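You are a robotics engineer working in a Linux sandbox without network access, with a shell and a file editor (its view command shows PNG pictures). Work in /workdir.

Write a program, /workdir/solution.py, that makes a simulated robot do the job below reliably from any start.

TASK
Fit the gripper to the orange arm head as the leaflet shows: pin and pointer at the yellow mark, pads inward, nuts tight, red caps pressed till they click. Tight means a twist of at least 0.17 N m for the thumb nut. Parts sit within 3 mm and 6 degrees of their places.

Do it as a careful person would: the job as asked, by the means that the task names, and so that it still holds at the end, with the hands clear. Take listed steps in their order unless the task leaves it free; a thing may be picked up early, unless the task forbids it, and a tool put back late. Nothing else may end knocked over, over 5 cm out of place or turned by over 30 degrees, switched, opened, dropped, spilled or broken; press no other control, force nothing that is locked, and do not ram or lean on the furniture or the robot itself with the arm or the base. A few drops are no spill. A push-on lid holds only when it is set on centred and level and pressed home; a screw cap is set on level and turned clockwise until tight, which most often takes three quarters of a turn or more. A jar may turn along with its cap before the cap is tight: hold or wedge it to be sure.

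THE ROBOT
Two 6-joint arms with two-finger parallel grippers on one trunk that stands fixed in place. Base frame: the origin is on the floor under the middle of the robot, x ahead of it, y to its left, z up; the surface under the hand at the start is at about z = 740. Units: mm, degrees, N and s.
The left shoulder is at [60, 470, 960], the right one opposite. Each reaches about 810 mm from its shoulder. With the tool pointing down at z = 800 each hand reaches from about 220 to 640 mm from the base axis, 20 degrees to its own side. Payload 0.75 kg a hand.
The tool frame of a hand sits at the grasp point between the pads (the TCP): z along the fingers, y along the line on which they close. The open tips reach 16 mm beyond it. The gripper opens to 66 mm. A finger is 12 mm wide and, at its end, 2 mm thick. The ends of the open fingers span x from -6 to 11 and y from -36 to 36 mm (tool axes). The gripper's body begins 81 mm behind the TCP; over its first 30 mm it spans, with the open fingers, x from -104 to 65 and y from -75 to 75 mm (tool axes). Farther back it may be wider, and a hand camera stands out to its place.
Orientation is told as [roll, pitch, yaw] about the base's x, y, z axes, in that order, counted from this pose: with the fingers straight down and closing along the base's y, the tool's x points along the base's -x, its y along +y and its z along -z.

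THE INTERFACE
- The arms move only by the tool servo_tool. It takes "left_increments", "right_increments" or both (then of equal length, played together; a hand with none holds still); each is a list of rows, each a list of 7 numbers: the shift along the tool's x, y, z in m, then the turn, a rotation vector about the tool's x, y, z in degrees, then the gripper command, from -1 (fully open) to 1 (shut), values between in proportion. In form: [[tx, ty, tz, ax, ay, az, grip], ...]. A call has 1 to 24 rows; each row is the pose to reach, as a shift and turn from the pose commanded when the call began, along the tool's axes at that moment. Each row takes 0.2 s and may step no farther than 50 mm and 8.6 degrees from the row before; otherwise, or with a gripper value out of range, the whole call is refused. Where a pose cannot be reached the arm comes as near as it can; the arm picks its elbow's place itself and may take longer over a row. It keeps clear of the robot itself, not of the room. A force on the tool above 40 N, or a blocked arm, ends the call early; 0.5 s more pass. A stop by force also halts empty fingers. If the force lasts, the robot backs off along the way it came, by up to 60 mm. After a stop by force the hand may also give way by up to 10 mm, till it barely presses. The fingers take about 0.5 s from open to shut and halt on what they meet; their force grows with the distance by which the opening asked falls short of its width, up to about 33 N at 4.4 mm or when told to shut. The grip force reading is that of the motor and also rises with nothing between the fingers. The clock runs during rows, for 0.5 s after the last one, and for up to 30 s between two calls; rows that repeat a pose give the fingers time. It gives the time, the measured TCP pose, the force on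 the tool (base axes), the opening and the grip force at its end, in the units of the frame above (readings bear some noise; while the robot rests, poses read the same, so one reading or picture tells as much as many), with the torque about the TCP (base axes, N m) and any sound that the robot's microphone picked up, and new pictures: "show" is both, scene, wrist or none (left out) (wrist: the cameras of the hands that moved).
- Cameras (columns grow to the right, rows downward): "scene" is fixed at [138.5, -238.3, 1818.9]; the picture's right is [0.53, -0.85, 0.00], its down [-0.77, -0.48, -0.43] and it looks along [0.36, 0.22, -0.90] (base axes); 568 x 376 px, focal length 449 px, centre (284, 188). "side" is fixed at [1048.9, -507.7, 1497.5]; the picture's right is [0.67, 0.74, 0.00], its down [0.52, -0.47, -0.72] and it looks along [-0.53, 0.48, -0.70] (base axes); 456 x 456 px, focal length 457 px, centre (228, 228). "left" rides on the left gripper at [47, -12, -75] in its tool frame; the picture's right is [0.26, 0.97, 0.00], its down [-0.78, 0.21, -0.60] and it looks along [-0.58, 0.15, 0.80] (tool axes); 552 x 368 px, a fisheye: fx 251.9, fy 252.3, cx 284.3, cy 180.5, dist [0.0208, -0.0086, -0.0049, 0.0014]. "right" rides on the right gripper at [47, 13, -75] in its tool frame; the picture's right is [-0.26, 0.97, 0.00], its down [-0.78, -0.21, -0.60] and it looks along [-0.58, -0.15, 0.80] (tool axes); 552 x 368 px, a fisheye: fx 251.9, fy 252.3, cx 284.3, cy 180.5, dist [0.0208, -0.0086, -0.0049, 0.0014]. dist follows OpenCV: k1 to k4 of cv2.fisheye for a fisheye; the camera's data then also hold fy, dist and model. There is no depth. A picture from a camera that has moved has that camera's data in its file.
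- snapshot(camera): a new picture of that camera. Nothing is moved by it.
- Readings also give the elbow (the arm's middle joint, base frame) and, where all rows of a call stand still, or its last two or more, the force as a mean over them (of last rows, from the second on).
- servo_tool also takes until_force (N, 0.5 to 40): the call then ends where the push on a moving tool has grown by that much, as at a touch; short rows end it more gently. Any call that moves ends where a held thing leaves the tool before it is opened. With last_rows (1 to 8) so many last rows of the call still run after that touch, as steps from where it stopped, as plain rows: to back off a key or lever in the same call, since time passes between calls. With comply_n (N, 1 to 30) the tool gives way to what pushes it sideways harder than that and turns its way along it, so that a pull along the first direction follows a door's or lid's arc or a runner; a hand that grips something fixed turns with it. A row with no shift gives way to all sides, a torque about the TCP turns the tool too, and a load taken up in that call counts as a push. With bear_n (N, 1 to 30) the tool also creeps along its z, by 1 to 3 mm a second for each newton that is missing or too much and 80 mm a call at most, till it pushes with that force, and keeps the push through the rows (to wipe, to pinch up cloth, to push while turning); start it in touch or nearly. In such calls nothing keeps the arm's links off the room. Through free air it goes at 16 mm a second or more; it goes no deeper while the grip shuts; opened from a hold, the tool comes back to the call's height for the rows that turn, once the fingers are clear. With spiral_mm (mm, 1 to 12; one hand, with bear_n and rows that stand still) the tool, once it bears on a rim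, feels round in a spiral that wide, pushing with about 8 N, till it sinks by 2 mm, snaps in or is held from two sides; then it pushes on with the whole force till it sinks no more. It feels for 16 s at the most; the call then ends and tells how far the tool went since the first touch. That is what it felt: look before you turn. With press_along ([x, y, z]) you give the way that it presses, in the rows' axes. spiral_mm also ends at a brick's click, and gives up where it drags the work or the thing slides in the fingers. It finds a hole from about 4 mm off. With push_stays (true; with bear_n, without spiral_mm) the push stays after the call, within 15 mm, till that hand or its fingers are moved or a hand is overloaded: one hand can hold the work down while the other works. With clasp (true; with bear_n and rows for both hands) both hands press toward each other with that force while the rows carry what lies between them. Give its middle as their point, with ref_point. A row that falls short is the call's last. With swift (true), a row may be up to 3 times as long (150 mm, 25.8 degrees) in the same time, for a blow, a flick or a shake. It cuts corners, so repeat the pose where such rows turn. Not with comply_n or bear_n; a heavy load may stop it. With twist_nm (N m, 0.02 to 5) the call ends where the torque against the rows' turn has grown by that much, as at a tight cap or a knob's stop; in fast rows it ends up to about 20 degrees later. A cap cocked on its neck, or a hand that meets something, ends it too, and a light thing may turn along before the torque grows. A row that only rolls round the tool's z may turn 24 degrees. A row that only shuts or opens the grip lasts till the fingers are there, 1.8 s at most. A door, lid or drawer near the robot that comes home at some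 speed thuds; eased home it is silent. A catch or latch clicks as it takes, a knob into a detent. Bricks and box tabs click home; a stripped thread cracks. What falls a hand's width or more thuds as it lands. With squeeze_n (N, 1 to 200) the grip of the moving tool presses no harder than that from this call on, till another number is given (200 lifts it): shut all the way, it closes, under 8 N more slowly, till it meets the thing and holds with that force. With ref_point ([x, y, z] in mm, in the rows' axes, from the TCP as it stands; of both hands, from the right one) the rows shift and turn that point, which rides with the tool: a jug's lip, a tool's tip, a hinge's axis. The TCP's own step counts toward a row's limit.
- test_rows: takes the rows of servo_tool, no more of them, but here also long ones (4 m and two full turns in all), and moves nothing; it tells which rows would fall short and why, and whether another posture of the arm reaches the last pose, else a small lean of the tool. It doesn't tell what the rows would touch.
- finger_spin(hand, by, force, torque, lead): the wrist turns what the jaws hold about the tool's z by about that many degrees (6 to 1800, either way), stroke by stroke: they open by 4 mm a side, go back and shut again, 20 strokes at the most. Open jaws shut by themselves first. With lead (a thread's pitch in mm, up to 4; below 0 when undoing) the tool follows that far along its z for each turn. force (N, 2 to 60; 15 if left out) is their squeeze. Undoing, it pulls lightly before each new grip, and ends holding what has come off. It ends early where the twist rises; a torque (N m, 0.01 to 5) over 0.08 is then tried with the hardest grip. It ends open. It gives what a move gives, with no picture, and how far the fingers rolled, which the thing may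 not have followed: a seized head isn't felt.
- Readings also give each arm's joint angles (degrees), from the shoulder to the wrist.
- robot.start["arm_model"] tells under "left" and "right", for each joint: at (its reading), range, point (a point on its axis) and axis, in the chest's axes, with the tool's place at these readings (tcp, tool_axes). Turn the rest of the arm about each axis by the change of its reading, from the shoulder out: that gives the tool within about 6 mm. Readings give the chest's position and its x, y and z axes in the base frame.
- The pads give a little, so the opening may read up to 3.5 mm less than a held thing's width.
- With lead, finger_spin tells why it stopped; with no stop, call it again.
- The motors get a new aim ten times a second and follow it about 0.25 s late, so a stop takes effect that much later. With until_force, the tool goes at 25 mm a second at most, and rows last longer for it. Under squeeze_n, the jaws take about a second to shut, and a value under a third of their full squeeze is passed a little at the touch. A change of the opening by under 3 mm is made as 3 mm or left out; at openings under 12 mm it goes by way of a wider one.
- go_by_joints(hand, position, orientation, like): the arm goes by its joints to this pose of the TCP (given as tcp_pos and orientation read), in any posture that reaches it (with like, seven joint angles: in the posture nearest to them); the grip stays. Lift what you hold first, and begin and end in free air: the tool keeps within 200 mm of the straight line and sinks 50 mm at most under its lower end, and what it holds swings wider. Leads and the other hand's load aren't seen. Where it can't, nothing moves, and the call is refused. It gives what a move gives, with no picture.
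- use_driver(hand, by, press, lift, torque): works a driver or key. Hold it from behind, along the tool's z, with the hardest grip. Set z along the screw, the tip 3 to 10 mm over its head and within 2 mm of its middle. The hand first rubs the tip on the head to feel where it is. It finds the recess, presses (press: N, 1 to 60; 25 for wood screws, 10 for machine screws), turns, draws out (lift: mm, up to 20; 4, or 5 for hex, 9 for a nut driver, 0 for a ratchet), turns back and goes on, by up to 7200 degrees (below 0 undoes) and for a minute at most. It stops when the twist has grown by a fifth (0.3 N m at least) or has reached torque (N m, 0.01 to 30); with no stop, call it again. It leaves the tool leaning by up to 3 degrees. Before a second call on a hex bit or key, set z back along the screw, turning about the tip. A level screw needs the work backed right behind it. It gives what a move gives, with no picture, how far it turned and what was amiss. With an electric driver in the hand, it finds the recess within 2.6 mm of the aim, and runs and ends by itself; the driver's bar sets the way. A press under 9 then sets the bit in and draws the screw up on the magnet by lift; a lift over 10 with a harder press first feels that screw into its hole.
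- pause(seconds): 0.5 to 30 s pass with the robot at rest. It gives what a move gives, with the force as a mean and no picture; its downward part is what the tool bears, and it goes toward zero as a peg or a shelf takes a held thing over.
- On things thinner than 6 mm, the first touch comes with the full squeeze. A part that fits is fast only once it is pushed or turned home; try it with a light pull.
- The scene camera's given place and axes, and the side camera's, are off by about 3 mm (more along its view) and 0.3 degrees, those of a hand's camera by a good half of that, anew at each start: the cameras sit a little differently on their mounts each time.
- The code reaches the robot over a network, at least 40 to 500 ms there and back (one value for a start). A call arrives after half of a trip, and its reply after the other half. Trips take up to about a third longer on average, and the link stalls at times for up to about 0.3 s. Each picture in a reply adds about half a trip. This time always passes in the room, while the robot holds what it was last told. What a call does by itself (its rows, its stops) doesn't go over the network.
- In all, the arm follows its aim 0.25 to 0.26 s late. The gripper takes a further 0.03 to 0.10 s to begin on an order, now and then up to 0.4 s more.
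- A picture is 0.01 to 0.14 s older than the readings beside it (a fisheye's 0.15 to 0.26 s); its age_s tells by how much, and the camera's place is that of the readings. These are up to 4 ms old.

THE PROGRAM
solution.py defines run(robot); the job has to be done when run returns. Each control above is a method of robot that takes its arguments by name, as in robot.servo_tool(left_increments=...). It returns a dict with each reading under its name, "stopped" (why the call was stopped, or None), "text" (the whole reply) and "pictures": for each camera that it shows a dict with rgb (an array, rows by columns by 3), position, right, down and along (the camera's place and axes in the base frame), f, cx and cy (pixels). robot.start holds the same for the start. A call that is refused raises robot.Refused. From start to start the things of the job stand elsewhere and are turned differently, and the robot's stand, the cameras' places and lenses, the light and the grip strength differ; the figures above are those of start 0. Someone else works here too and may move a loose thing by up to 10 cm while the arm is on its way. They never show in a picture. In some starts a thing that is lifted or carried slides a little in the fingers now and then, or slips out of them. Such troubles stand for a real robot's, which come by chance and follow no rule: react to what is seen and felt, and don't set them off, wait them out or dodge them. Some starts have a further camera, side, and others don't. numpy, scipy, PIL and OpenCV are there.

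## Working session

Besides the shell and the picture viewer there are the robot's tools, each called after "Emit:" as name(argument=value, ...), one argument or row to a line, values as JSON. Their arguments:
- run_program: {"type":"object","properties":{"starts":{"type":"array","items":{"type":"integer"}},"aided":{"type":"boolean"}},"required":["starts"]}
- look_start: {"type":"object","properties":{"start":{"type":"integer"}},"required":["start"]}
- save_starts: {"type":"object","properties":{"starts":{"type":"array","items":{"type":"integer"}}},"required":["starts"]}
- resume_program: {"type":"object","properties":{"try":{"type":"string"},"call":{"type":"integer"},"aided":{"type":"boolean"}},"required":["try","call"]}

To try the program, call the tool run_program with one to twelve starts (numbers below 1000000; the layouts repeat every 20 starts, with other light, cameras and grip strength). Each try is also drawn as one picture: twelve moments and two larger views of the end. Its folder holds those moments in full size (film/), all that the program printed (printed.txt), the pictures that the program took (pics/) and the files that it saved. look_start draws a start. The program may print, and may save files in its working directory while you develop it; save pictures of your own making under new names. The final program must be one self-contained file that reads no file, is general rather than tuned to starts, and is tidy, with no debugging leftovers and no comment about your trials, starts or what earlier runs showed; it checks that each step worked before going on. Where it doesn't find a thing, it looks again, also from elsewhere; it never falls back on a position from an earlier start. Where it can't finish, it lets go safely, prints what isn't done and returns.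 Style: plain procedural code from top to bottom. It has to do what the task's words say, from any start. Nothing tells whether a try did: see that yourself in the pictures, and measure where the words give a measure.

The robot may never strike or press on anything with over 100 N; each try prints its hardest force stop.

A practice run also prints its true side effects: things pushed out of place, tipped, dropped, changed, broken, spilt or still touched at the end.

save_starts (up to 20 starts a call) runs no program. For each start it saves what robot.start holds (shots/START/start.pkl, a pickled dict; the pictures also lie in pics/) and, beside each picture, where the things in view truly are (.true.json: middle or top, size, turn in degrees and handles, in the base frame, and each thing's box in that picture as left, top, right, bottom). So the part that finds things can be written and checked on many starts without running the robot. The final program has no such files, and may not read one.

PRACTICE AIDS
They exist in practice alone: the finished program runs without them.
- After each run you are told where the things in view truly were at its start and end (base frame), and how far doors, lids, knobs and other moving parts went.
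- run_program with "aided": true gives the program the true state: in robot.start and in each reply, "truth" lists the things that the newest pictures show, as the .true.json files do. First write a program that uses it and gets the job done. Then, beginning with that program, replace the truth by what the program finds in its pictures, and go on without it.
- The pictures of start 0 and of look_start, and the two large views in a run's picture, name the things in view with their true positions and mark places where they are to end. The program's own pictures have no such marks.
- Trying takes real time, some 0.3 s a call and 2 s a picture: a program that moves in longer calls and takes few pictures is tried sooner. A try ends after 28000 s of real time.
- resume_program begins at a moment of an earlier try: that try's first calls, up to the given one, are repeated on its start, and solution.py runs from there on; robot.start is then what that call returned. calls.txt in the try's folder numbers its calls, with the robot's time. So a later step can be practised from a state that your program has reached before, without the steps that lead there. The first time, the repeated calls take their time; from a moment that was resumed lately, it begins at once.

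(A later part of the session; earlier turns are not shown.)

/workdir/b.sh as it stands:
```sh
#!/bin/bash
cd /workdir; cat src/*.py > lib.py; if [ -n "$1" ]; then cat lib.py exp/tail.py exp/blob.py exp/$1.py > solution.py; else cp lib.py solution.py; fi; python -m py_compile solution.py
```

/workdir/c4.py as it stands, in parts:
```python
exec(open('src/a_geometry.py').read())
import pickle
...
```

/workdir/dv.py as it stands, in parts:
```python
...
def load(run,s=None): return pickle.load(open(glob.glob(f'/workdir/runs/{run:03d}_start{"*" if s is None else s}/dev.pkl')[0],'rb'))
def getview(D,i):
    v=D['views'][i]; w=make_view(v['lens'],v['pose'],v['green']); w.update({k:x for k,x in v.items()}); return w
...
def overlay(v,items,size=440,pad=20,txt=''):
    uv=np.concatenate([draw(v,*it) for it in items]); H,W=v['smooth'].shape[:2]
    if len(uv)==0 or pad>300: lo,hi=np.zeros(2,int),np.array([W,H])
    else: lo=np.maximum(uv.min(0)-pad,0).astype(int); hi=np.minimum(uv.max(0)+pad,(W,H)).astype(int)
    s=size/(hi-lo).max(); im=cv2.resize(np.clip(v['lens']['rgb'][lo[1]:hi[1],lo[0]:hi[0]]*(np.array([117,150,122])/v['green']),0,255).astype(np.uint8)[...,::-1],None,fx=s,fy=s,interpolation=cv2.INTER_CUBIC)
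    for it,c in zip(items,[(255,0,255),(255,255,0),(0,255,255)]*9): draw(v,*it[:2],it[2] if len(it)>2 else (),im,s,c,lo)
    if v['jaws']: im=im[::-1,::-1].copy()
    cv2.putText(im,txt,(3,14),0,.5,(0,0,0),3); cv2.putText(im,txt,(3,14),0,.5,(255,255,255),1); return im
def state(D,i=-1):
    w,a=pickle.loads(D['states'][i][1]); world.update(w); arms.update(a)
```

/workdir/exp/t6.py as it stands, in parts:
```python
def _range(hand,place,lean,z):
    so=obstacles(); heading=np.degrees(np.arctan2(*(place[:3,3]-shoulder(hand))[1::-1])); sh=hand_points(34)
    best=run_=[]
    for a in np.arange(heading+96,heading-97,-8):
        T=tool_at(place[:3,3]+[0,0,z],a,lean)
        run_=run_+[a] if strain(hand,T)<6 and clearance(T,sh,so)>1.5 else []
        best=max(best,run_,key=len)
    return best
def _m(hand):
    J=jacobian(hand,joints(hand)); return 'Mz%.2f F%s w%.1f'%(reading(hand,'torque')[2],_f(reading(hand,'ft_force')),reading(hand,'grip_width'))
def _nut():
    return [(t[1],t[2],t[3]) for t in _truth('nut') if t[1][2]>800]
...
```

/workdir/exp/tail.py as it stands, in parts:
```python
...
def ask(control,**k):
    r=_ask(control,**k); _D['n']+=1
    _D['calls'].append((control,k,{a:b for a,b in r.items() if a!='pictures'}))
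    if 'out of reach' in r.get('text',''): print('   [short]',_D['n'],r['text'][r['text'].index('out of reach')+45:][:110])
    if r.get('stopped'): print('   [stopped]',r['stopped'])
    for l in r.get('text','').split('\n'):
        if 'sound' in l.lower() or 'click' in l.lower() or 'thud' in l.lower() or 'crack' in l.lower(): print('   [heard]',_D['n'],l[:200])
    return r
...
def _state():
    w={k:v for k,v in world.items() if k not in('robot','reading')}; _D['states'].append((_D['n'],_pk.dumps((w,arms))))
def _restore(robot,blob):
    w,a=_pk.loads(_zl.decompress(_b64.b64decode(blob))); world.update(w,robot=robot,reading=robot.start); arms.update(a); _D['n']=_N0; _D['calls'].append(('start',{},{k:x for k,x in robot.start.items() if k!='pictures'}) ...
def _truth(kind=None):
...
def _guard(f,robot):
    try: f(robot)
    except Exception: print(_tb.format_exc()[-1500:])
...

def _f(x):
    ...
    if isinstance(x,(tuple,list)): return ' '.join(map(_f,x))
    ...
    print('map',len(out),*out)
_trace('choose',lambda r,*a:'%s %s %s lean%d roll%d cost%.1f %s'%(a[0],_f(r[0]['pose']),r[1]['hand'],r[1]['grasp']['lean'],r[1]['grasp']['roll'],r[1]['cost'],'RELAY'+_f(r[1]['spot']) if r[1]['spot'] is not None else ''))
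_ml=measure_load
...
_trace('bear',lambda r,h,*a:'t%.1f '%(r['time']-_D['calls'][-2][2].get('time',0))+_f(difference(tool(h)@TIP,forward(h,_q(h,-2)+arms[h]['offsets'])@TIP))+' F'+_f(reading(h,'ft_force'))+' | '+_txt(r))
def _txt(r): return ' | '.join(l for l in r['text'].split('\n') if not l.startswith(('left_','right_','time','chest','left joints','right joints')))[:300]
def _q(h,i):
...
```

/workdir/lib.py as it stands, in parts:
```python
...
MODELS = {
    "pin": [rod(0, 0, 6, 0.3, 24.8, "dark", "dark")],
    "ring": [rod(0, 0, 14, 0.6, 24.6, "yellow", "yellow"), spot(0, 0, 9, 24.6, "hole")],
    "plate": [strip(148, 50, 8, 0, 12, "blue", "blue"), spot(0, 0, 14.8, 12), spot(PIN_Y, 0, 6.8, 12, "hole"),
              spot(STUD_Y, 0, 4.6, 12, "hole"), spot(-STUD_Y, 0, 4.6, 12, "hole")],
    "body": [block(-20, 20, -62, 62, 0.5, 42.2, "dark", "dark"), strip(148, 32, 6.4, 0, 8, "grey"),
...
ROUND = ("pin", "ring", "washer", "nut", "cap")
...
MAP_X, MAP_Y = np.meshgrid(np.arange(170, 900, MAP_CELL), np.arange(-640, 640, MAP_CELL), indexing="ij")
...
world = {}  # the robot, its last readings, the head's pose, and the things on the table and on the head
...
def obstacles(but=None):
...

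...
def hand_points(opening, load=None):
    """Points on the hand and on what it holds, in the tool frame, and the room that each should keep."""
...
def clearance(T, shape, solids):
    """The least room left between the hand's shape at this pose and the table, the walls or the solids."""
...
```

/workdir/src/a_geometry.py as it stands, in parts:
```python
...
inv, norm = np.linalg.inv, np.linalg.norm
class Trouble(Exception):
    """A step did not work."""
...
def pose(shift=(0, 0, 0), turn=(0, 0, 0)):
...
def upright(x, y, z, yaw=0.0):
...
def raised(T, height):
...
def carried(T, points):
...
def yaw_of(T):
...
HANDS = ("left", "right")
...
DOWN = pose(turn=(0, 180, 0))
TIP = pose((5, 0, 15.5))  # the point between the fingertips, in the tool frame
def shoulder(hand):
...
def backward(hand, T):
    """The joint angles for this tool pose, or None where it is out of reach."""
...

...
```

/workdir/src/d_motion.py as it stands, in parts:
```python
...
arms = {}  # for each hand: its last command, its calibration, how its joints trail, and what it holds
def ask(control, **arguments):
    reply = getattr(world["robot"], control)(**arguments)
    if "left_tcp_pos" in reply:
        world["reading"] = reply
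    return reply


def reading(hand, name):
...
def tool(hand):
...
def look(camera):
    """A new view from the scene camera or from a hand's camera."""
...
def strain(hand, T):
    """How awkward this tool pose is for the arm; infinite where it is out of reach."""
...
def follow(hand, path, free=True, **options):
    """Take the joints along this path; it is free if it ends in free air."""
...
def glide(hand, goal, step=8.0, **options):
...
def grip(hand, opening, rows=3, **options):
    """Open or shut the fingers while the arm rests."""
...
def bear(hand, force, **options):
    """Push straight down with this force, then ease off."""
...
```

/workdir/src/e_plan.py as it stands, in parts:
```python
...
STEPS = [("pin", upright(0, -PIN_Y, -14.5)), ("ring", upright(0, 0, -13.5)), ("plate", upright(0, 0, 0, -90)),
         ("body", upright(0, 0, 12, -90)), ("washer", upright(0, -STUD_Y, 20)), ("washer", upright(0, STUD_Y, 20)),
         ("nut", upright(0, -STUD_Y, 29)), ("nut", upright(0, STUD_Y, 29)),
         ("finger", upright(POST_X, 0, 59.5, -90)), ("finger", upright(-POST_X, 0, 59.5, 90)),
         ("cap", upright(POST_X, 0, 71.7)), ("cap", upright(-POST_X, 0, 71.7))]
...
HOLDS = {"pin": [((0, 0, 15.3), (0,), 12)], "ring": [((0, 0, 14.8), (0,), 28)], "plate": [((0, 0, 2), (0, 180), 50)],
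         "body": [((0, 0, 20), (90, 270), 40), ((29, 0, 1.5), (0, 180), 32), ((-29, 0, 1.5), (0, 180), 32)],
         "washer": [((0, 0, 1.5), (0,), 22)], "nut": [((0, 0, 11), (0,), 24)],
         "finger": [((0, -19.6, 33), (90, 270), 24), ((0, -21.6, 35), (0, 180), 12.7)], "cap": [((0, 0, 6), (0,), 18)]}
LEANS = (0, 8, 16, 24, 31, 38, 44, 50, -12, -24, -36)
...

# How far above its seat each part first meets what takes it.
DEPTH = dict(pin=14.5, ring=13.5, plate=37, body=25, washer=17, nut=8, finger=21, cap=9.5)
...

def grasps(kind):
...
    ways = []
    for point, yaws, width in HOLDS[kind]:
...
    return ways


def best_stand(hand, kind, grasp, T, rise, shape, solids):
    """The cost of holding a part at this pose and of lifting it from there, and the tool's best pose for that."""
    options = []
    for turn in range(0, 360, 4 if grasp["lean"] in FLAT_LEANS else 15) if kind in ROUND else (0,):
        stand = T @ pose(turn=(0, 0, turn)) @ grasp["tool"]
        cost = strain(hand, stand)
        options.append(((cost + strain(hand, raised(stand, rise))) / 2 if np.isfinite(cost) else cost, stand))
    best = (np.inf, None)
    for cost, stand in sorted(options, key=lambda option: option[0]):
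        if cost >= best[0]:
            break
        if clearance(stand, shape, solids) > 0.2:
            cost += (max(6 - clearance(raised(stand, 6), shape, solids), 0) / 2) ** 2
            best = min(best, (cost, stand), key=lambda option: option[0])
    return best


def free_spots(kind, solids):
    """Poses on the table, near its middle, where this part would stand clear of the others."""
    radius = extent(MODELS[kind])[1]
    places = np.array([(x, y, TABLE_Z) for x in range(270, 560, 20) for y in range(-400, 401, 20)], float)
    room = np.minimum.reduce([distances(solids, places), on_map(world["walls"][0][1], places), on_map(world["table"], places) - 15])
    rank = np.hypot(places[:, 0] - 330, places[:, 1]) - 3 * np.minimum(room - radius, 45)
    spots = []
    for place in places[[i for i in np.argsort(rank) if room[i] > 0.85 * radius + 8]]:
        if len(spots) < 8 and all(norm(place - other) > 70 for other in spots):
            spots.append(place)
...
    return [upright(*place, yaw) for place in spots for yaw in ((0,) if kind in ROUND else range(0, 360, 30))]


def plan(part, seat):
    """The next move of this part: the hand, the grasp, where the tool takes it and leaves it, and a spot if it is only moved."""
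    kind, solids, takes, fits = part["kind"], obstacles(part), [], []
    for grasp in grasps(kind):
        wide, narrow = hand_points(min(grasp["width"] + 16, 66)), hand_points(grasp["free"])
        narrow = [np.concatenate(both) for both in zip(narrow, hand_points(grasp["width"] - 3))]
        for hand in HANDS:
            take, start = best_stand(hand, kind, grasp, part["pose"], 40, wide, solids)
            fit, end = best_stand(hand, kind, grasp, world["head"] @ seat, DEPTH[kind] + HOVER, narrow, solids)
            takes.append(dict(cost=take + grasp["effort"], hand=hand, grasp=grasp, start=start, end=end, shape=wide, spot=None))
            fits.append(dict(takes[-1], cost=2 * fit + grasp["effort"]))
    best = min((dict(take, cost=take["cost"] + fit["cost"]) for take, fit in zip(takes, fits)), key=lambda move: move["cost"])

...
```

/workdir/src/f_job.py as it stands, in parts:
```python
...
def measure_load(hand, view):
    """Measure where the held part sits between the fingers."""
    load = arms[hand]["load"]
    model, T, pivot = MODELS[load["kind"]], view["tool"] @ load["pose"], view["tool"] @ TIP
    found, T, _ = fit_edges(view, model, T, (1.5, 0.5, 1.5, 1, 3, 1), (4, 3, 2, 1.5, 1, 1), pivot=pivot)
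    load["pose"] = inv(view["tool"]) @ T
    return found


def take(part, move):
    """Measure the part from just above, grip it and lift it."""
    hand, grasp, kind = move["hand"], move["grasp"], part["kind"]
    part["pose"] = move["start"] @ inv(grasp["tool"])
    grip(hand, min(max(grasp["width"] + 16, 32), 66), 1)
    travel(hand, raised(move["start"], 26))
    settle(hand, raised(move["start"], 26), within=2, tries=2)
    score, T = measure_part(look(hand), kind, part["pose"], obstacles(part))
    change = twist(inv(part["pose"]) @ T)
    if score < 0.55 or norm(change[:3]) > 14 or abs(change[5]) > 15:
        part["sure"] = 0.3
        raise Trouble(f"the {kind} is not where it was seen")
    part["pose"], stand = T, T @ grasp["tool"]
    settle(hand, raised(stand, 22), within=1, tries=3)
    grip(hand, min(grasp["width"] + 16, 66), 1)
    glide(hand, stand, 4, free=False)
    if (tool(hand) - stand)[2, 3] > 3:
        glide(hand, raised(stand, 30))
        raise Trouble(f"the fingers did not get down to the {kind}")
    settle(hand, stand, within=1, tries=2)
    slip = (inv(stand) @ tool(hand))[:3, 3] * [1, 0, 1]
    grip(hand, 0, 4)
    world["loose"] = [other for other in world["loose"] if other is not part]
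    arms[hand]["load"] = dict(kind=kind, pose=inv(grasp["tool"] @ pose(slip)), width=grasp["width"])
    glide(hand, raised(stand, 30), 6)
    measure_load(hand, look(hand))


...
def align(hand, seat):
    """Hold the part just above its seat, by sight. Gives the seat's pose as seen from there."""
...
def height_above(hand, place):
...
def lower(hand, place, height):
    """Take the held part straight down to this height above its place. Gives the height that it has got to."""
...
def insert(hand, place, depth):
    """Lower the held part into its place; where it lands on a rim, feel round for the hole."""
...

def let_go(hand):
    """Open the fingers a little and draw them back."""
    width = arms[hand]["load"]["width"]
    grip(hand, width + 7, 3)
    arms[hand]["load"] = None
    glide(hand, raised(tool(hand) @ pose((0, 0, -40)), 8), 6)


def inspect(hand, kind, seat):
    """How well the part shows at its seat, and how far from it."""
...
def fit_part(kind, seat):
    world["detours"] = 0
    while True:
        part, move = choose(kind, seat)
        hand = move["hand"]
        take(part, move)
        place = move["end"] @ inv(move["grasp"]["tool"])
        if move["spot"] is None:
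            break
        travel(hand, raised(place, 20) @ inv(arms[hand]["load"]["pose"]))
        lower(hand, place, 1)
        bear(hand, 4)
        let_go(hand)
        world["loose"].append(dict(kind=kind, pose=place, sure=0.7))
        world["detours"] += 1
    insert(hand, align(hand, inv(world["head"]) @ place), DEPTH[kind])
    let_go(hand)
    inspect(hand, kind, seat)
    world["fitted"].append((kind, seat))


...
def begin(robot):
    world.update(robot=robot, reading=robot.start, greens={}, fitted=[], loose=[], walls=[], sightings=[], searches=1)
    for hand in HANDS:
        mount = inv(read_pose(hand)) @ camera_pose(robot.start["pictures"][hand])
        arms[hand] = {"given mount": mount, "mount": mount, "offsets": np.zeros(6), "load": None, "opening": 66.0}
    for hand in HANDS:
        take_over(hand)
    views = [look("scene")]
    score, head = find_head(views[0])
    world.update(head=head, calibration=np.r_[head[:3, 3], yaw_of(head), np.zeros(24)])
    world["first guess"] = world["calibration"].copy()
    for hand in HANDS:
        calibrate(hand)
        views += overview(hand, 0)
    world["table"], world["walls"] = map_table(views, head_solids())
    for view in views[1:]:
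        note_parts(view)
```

```bash
cd /workdir && python - <<'EOF'
p='src/e_plan.py'; s=open(p).read()
s=s.replace('''ROLLS = {"finger": (0, -8, 8), "cap": (0, -10, 10, -18, 18, -25, 25)}
''','''FLAT_LEANS = (58, 65, 72, 79, 86)  # a cap behind its finger can only be reached from the side
''')
old=s[s.index('def grasps(kind):'):s.index('def best_stand')]
new='''def grasps(kind):
    """All ways to hold a part: the tool's pose in the part's frame, the width, and how far the fingers open to let go."""
    ways = []
    for point, yaws, width in HOLDS[kind]:
        for yaw, lean in itertools.product(yaws, LEANS + (FLAT_LEANS if kind == "cap" else ())):
            shift = (4, 0, 3) if lean in FLAT_LEANS else (0, 0, 5 * abs(np.sin(np.radians(lean))))
            ways.append(dict(tool=tool_at(np.add(point, shift), yaw, lean), width=width, lean=lean,
                             free=width + (2.5 if lean in FLAT_LEANS else 7), effort=(lean / 45) ** 2 + abs(point[0]) / 10))
    return ways


'''
s=s.replace(old,new)
s=s.replace('range(0, 360, 15) if kind in ROUND else (0,):\n        stand','range(0, 360, 4 if grasp["lean"] in FLAT_LEANS else 15) if kind in ROUND else (0,):\n        stand')
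s=s.replace('hand_points(grasp["width"] + 7)','hand_points(grasp["free"])')
s=s.replace('''    return [upright(*place, yaw) for place in spots for yaw in ((0,) if kind in ROUND else range(0, 360, 30))]''','''    if kind == "cap":
        spots += list(carried(world["head"], [(-47, 43, 0), (-47, -43, 0), (47, 43, 0), (47, -43, 0)]))
    return [upright(*place, yaw) for place in spots for yaw in ((0,) if kind in ROUND else range(0, 360, 30))]''')
open(p,'w').write(s)
p='src/a_geometry.py'; s=open(p).read()
s=s.replace('''def tool_at(point, yaw=0.0, lean=0.0, roll=0.0):
    """The tool pose with the fingertips at this point: leant about the closing line, then rolled sideways."""
    return pose(point, (0, 0, yaw)) @ pose(turn=(0, -lean, 0)) @ pose(turn=(roll, 0, 0)) @ DOWN @ inv(TIP)''','''def tool_at(point, yaw=0.0, lean=0.0):
    """The tool pose with the fingertips at this point, leant about the closing line so that they point towards yaw."""
    return pose(point, (0, 0, yaw)) @ pose(turn=(0, -lean, 0)) @ DOWN @ inv(TIP)''')
open(p,'w').write(s)
EOF
cat > p2.py <<'EOF'
from dv import *
D=load(13,0); state(D); far=np.full(MAP_X.shape,999.,np.float32); world['walls']=[(820,far)]; world['loose']=[]
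for xy in [(490,20),(440,70),(490,-30),(490,120),(490,70),(540,-30),(540,-80)]:
    world['head']=upright(*xy,840); world['fitted']=STEPS[:10]; so=obstacles(); print(xy)
    for g in grasps('cap'):
        if g['lean']<50: continue
        sh=[np.concatenate(b) for b in zip(hand_points(g['free']),hand_points(g['width']-2))]
        out=[]
        for h in HANDS:
            c,T=best_stand(h,'cap',g,world['head']@STEPS[10][1],16,sh,so)
            out.append('%s %.1f'%(h,c)+(' yaw %.0f cl %.1f q%s'%(np.degrees(np.arctan2(T[1,2],T[0,2])),clearance(T,sh,so),backward(h,T).round()) if T is not None else ''))
        print('  ',g['lean'],*out)
EOF
./b.sh; python p2.py
```

```text
(490, 20)
   50 left inf right inf
   58 left inf right inf
   65 left inf right inf
   72 left 8.7 yaw -108 cl 1.2 q[ 26.  65.  32.  73.  80. -95.] right inf
   79 left 7.4 yaw -104 cl 1.2 q[  26.   61.   45.   82.   76. -104.] right inf
   86 left 6.8 yaw -104 cl 1.5 q[  25.   64.   45.   90.   78. -109.] right 8.8 yaw 100 cl 0.8 q[  29.   65.   43.   92.   71. -107.]
(440, 70)
   50 left 6.7 yaw -120 cl 1.2 q[ 27.  51.  47.  50.  87. -98.] right inf
   58 left 5.1 yaw -120 cl 2.0 q[  26.   52.   49.   58.   88. -102.] right inf
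   65 left 4.5 yaw -116 cl 2.2 q[  24.   51.   57.   66.   84. -106.] right inf
   72 left 4.2 yaw -116 cl 2.4 q[  23.   53.   57.   72.   86. -110.] right 10.0 yaw 104 cl 0.3 q[ 36.  61.  41.  75.  65. -95.]
   79 left 3.9 yaw -116 cl 2.6 q[  23.   55.   58.   79.   89. -113.] right 7.6 yaw 104 cl 1.2 q[  36.   62.   43.   85.   66. -102.]
   86 left 3.7 yaw -120 cl 2.3 q[  22.   62.   50.   83.   96. -112.] right 7.0 yaw 104 cl 1.5 q[  35.   64.   44.   93.   69. -108.]
(490, -30)
   50 left inf right inf
   58 left inf right inf
   65 left inf right 9.9 yaw 108 cl 0.6 q[ 26.  62.  33.  66.  80. -92.]
   72 left inf right 8.3 yaw 108 cl 1.2 q[ 25.  63.  36.  73.  80. -97.]
   79 left inf right 6.5 yaw 108 cl 1.9 q[  24.   65.   38.   81.   81. -101.]
   86 left 10.1 yaw -96 cl 0.2 q[  30.   62.   48.   95.   66. -111.] right 6.6 yaw 104 cl 1.5 q[  24.   63.   48.   90.   79. -110.]
(490, 120)
   50 left inf right inf
   58 left 7.2 yaw -116 cl 1.4 q[ 19.  57.  39.  57.  92. -99.] right inf
   65 left 5.6 yaw -116 cl 2.2 q[  18.   59.   40.   64.   93. -101.] right inf
   72 left 5.0 yaw -112 cl 2.1 q[  17.   57.   49.   71.   90. -107.] right inf
   79 left 4.2 yaw -112 cl 2.6 q[  16.   59.   49.   78.   92. -109.] right inf
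   86 left 4.0 yaw -112 cl 2.2 q[  16.   62.   49.   84.   94. -111.] right inf
(490, 70)
   50 left inf right inf
   58 left 9.6 yaw -112 cl 0.7 q[ 24.  60.  34.  58.  87. -92.] right inf
   65 left 7.6 yaw -112 cl 1.4 q[ 22.  61.  36.  65.  87. -96.] right inf
   72 left 6.1 yaw -112 cl 2.1 q[  21.   62.   38.   72.   87. -100.] right inf
   79 left 5.2 yaw -112 cl 2.6 q[  21.   65.   38.   79.   89. -103.] right inf
   86 left 5.0 yaw -108 cl 2.2 q[  20.   62.   48.   87.   86. -110.] right inf
(540, -30)
   50 left inf right inf
   58 left inf right inf
   65 left inf right inf
   72 left inf right inf
   79 left inf right inf
   86 left inf right inf
(540, -80)
   50 left inf right inf
   58 left inf right inf
   65 left inf right inf
   72 left inf right inf
   79 left inf right inf
   86 left inf right 10.0 yaw 96 cl 0.2 q[  18.   62.   48.   91.   77. -110.]
```

```bash
cd /workdir && python - <<'EOF'
p='src/e_plan.py'; s=open(p).read()
s=s.replace('free=width + (2.5 if lean in FLAT_LEANS else 7)','free=width + (0 if lean in FLAT_LEANS else 7)')
open(p,'w').write(s)
p='src/d_motion.py'; s=open(p).read()
s=s.replace('''        world["reading"] = reply
    return reply
''','''        world["reading"] = reply
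    world["clicked"] |= "click" in str(reply.get("heard", ""))
    return reply
''',1)
open(p,'w').write(s)
p='src/f_job.py'; s=open(p).read()
s=s.replace('''width=grasp["width"])
    glide''','''width=grasp["width"], free=grasp["free"])
    glide''')
s=s.replace('''    width = arms[hand]["load"]["width"]
    grip(hand, width + 7, 3)
''','''    load = arms[hand]["load"]
    grip(hand, max(load["free"], load["width"] + 2.5), 3)
''')
s=s.replace('''def let_go(hand):''','''def press_home(hand, place):
    """Press the held cap down till it clicks."""
    world["clicked"] = False
    lower(hand, place, DEPTH["cap"] - 3)
    bear(hand, 4)
    for force in (14, 22, 28, 28):
        bear(hand, force, spiral_mm=4) if height_above(hand, place) > 6 else bear(hand, force)
        if world["clicked"]:
            return
    raise Trouble("the cap does not click")


def nut_stroke(hand, place):
    """The joint angles along the longest clockwise turn that the hand can give a nut at this place."""
    heading = np.degrees(np.arctan2(*(place[:3, 3] - shoulder(hand))[1::-1]))
    solids, shape, best = obstacles(), hand_points(34), []
    for lean in (0, 8, 16, 24, 31, 38):
        stroke = []
        for yaw in np.arange(heading + 88, heading - 89, -8):
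            T = tool_at(place[:3, 3] + [0, 0, 18], yaw, lean)
            stroke = stroke + [T] if strain(hand, T) < 6 and clearance(T, shape, solids) > 1.5 else []
            if len(stroke) > len(best) + 2 * (lean > 16):
                best = stroke
    return [backward(hand, T) for T in best]


def let_go(hand):''')
s=s.replace('''    insert(hand, align(hand, inv(world["head"]) @ place), DEPTH[kind])
''','''    place = align(hand, inv(world["head"]) @ place)
    press_home(hand, place) if kind == "cap" else insert(hand, place, DEPTH[kind])
''')
s=s.replace('searches=1)','searches=1, clicked=False)')
open(p,'w').write(s)
p='exp/tail.py'; s=open(p).read()
s=s.replace("'%s %s %s lean%d roll%d cost%.1f %s'%(a[0],_f(r[0]['pose']),r[1]['hand'],r[1]['grasp']['lean'],r[1]['grasp']['roll'],","'%s %s %s lean%d cost%.1f %s'%(a[0],_f(r[0]['pose']),r[1]['hand'],r[1]['grasp']['lean'],")
s=s.replace("world.update(w,robot=robot,reading=robot.start)","world.update(w,robot=robot,reading=robot.start,clicked=False)")
s=s.replace("if r.get('stopped'): print('   [stopped]',r['stopped'])","if r.get('stopped'): print('   [stopped]',r['stopped'][:90])")
s=s.replace("not l.startswith(('left_','right_','time','chest','left joints','right joints'))","not l.startswith(('left_','right_','time','chest','left joints','right joints','stopped'))")
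open(p,'w').write(s)
EOF
sed -n '1,/^def _main/p' exp/t6.py | head -n -1 > exp/t8.py; cat >> exp/t8.py <<'EOF'
def _main(robot):
    _restore(robot,_BLOB); hand='right'
    kind,seat=STEPS[6]; place=world['head']@seat
    turns=_range(hand,place,16,18)[:16]
    path=[backward(hand,tool_at(place[:3,3]+[0,0,18],a,16)) for a in turns]; back=path[::-1]; n=0
    for i in range(8):
        follow(hand,back)
        grip(hand,0,3,squeeze_n=200); a=_m(hand); t0=world['reading']['time']
        tw=[.3,.3,.4,5][n]
        r=follow(hand,path if n<3 else path[:4],free=False,twist_nm=tw); print(i,tw,a,'->',_m(hand),'yaw %.0f of %.0f'%(yaw_of(tool(hand)@DOWN),turns[0]),'t',r['time']-t0,reading(hand,'grip_force'),_txt(r)[:200])
        back=path[:int((turns[0]-yaw_of(tool(hand)@DOWN))/8)+1][::-1]
        if r['stopped'] or i>3: n+=1
        grip(hand,34,2); print('  open',_m(hand)); look(hand); print('   ',_nut())
        if n>3: break
    glide(hand,raised(tool(hand),50)); print(inspect(hand,kind,seat))
    world['fitted']+=STEPS[6:8]
    for kind,seat in STEPS[8:]:
        _state(); fit_part(kind,seat)
    _state()
def run(robot): _guard(_main,robot)
EOF
./b.sh t8
```

```text
(no output)
```

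Emit:
resume_program(
  try="014_start0",
  call=406,
  aided=true,
)

```text
start 0: the program ran to its end; ended at 1346 s after 266 calls; force stops 0; side effects: none; picture: runs/016_start0/film.png
truly, at the start (base frame, mm): centring ring middle [383.0, 213.0, 752.0], turned -4.0 degrees; index pin middle [349.0, 80.0, 752.0], turned 15.0 degrees; adaptor plate middle [497.0, 274.0, 746.0], turned 117.0 degrees; gripper body middle [695.0, 284.0, 774.0], turned 88.0 degrees; thick washer middle [403.0, -392.0, 744.0], turned 147.0 degrees; gripper finger middle [316.0, -68.0, 767.0], turned 42.0 degrees; thick washer middle [476.0, -186.0, 744.0], turned 58.0 degrees; gripper finger middle [657.0, -334.0, 767.0], turned 176.0 degrees; thumb nut middle [532.0, -152.0, 752.0], turned 5.0 degrees; lock cap middle [569.0, -275.0, 748.0], turned 131.0 degrees; thumb nut middle [484.0, -257.0, 752.0], turned -85.0 degrees; lock cap middle [461.0, -388.0, 748.0], turned -167.0 degrees
truly, at the end (base frame, mm): adaptor plate middle [490.0, 21.0, 846.0], turned -90.0 degrees; gripper body middle [490.0, 14.0, 886.0], turned -90.0 degrees; thick washer middle [491.0, 80.0, 865.0], turned -152.0 degrees; gripper finger middle [525.0, 21.0, 928.0], turned -90.0 degrees; thick washer middle [490.0, -40.0, 864.0], turned 28.0 degrees; gripper finger middle [455.0, 20.0, 927.0], turned 90.0 degrees; thumb nut middle [490.0, -40.0, 881.0], turned -4.0 degrees; lock cap middle [456.0, -21.0, 848.0], turned -132.0 degrees; thumb nut middle [484.0, -257.0, 752.0], turned -85.0 degrees; lock cap middle [445.0, -36.0, 849.0], turned -50.0 degrees; leaflet middle [810.0, -285.0, 873.0], turned -97.0 degrees
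k and bears again, or is held from two sides; the com
 478 bear t11.1 [ -3.9  -3.1 -10.3   0.2  -0.9   2.6] F[-1.9 -4.1 -1.4] | the right tool went since the first touch: [-3.5, -3.3, -10.5]
 482 measure_head f0.81 [-0.6  0.6 -0.3  0.1  0.1  0.3]
 482 inspect 0.72 [-0.1  0.3 -1.4  1.1  0.5  0.2]
 485 choose finger <653.2 -344.5 739.7 y175.9 t0.0> right lean16 cost5.5 RELAY<330.0 -80.0 740.0 y150.0 t0.0>
 498 load v16 f0.67 [-0.1 -1.2 -0.3 -0.2  0.1  0.4] w11.9
 501 lower 1.0 -> 1.1 xy[-1.6  0.5]
 502 bear t1.8 [ 0.3  0.1 -0.2  0.  -0.1  0. ] F[-1.4  0.   7.2] | 
 509 choose finger <331.3 -81.5 739.6 y149.7 t0.0> left lean31 cost1.6 
 520 load v19 f0.89 [ 0.6 -0.9  0.3 -0.2 -0.1  0.4] w11.9
 524 load v20 f0.87 [ 0.3 -0.1 -0.1 -0.1 -0.3 -0.2] w11.9
 524 measure_head f0.61 [-0.1 -0.6 -1.1 -0.2 -0.1  0.2]
 527 lower 18.0 -> 17.4 xy[0.4 1.3]
 528 bear t1.9 [ 0.9 -0.4 -5.6 -0.8 -0.4  0.1] F[ 5.1 -3.8  5.6] | 
   [stopped] stopped in row 6 (left hand): it sank and bears again, or is held from two sides; the comm
 529 bear t3.9 [ -0.9  -0.4 -11.   -1.8  -1.1  -0.1] F[-3.7  3.4 -1.3] | the left tool went since the first touch: [-1.0, 0.1, -10.8]
 533 measure_head f0.59 [-0.4 -0.7 -0.8 -0.1 -0.   0.2]
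 533 inspect 0.86 [ 0.1 -0.4  1.   0.1 -0.2 -0.3]
 538 choose cap <565.3 -277.5 740.0 y0.0 t0.0> right lean31 cost27.5 RELAY<440.8 -25.6 839.7 y0.0 t0.0>
 548 load v24 f0.53 [ 0.5 -0.8 -0.9  0.2  0.5 -0.2] w16.7
 551 lower 1.0 -> 2.1 xy[ 0.5 -1. ]
 552 bear t1.9 [ 1.3  1.1  0.1  0.5 -0.4 -0. ] F[-0.9  0.1  6.5] | 
 565 choose cap <457.2 -390.2 740.0 y0.0 t0.0> right lean31 cost31.7 RELAY<440.8 -25.6 839.7 y0.0 t0.0>
 574 load v28 f0.52 [ 0.4 -0.8 -0.8  0.1  0.4 -0.1] w16.7
 578 lower 1.0 -> 18.8 xy[7.  0.4]
 579 bear t1.9 [-0.6 -1.6  0.3 -0.6  0.2  0.3] F[-0.9  2.2  6.5] | 
Traceback (most recent call last):
  File "solution.py", line 1303, in _guard
    try: f(robot)
         ~^^^^^^^
  File "solution.py", line 1373, in _main
    _state(); fit_part(kind,seat)
              ~~~~~~~~^^^^^^^^^^^
  File "solution.py", line 1230, in fit_part
    part, move = choose(kind, seat)
                 ~~~~~~^^^^^^^^^^^^
  File "solution.py", line 1315, in g
    r=f(*a,**k); print(' %d'%_D['n'],name,fmt(r,*a)); return r
  File "solution.py", line 1081, in choose
    search(kind)
    ~~~~~~^^^^^^
  File "solution.py", line 979, in search
    raise Trouble(f"the {kind} was not found")
<run_path>.Trouble: the cap was not found

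calls 672 views 54 cpu 68 time 1345.3 settle [1.21 0.9 ]
```

```bash
head -30 /workdir/runs/016_start0/printed.txt | cut -c1-250
```

```text
0 0.3 Mz-0.05 F[-8.8 -6.1  0.1] w22.7 -> Mz0.08 F[-5.3 -6.7 -0.2] w22.7 yaw -10 of 109 t 4.100000000000023 32.8 
  open Mz0.04 F[-7.7 -8.2 -1.3] w33.7
    [([490.0, -40.0, 882.0], -25.0, 0)]
1 0.3 Mz-0.09 F[-7.3 -5.2  0.7] w22.7 -> Mz0.08 F[-5.1 -6.8 -0.6] w22.7 yaw -10 of 109 t 3.900000000000091 32.9 
  open Mz0.07 F[-6.  -8.8 -0.9] w33.7
    [([490.0, -40.0, 882.0], -145.0, 0)]
2 0.3 Mz-0.02 F[4.8 3.6 5.6] w22.7 -> Mz0.09 F[ -9.1 -10.3   0.2] w22.7 yaw -10 of 109 t 3.8999999999999773 32.9 
  open Mz0.04 F[-4.3 -6.  -1.3] w33.7
    [([490.0, -40.0, 881.0], 95.0, 0)]
3 0.3 Mz-0.03 F[3.9 2.9 7.3] w22.7 -> Mz0.21 F[-6.9 -8.5 -0.5] w22.7 yaw -11 of 109 t 4.0 32.7 
  open Mz0.07 F[2.6 3.3 1. ] w33.7
    [([490.0, -40.0, 881.0], -1.0, 0)]
4 0.3 Mz-0.11 F[4.3 2.3 7.1] w22.7 -> Mz0.12 F[-7.6 -8.9  0.1] w22.9 yaw -11 of 109 t 4.100000000000023 32.7 
  open Mz0.05 F[-1.  -3.  -0.1] w33.8
    [([490.0, -40.0, 881.0], -2.0, 0)]
5 0.3 Mz-0.19 F[-7.8 -5.5  1.7] w22.9 -> Mz0.19 F[-7.2 -8.  -0.4] w23.0 yaw -10 of 109 t 4.2999999999999545 32.9 
  open Mz0.07 F[-7.7 -8.6 -0.8] w34.0
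    [([490.0, -40.0, 881.0], -3.0, 0)]
6 0.4 Mz-0.10 F[-8.1 -5.   0.1] w23.0 -> Mz0.19 F[-7.1 -8.7 -0.1] w23.0 yaw -10 of 109 t 4.2999999999999545 33.8 
  open Mz0.00 F[1.1 2.1 0.5] w34.0
    [([490.0, -40.0, 881.0], -4.0, 0)]
7 5 Mz-0.14 F[-8.  -6.4 -0.3] w22.9 -> Mz0.30 F[10.2  6.9  1.1] w23.2 yaw 86 of 109 t 1.5 32.9 
  open Mz0.04 F[ 5.3  4.7 -1.2] w34.2
    [([490.0, -40.0, 881.0], -4.0, 0)]
 449 measure_head f0.74 [ 0.5  0.1 -0.3 -0.2 -0.1  0.2]
 449 inspect 0.93 [ 0.3 -0.7  0.7  1.   0.  -0. ]
(0.9319335827285701, array([ 0.25, -0.65,  0.71,  1.03,  0.02, -0.  ]))
 452 choose finger <309.6 -61.8 739.7 y42.7 t0.0> right lean50 cost5.6 
 464 load v11 f0.81 [-0.3 -1.5 -2.   0.4 -2.7  0.5] w22.9
 471 load v12 f0.77 [ 0.1 -0.1  0.5  0.2  0.4  0.3] w22.9
```

View /workdir/runs/016_start0/film.png

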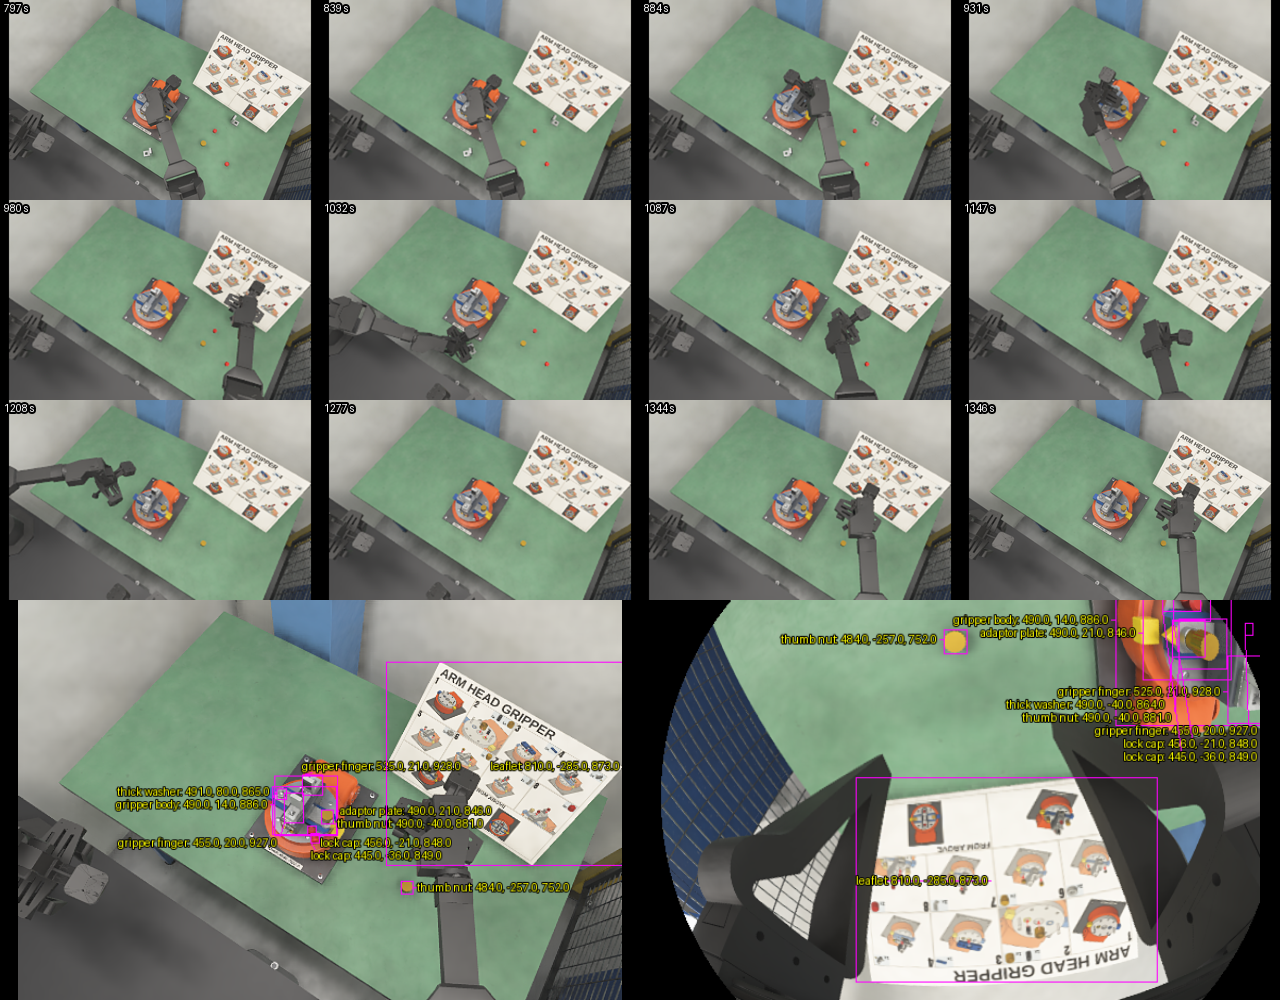

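```bash
cd /workdir; sed -n '30,42p' runs/016_start0/printed.txt | cut -c1-250; python - <<'EOF'
from dv import *
D=load(16,0)
ims=[]
for i in (12,13,20,21,22,24,25,26):
    v=getview(D,i); ims.append(overlay(v,[(MODELS['cap'],upright(0,0,0))],460,999,'v%d'%i))
cv2.imwrite('view/a.png',np.vstack([np.hstack(ims[:3]),np.hstack(ims[3:6]),np.hstack(ims[6:]+ims[:1])]))
EOF
```

```text
 471 load v12 f0.77 [ 0.1 -0.1  0.5  0.2  0.4  0.3] w22.9
 471 measure_head f0.91 [ 0.   1.1  0.4 -0.1  0.1  0.3]
 474 lower 18.0 -> 21.8 xy[-1.2  0.5]
 475 bear t1.8 [ 0.4 -0.3 -9.8  0.3 -0.6  0.2] F[5.2 9.6 2.2] | 
 476 bear t17.7 [-2.6  1.5 -3.9  1.  -1.5 -1.3] F[-7.4 -5.4 11.1] | the right tool went since the first touch: [-3.3, 1.4, -3.4]
 477 bear t1.9 [-0.  -0.2  0.2  0.2  0.3 -0.1] F[-10.  -12.3   5.3] | 
   [stopped] stopped in row 6 (right hand): it sank and bears again, or is held from two sides; the com
 478 bear t11.1 [ -3.9  -3.1 -10.3   0.2  -0.9   2.6] F[-1.9 -4.1 -1.4] | the right tool went since the first touch: [-3.5, -3.3, -10.5]
 482 measure_head f0.81 [-0.6  0.6 -0.3  0.1  0.1  0.3]
 482 inspect 0.72 [-0.1  0.3 -1.4  1.1  0.5  0.2]
 485 choose finger <653.2 -344.5 739.7 y175.9 t0.0> right lean16 cost5.5 RELAY<330.0 -80.0 740.0 y150.0 t0.0>
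 498 load v16 f0.67 [-0.1 -1.2 -0.3 -0.2  0.1  0.4] w11.9
 501 lower 1.0 -> 1.1 xy[-1.6  0.5]
```

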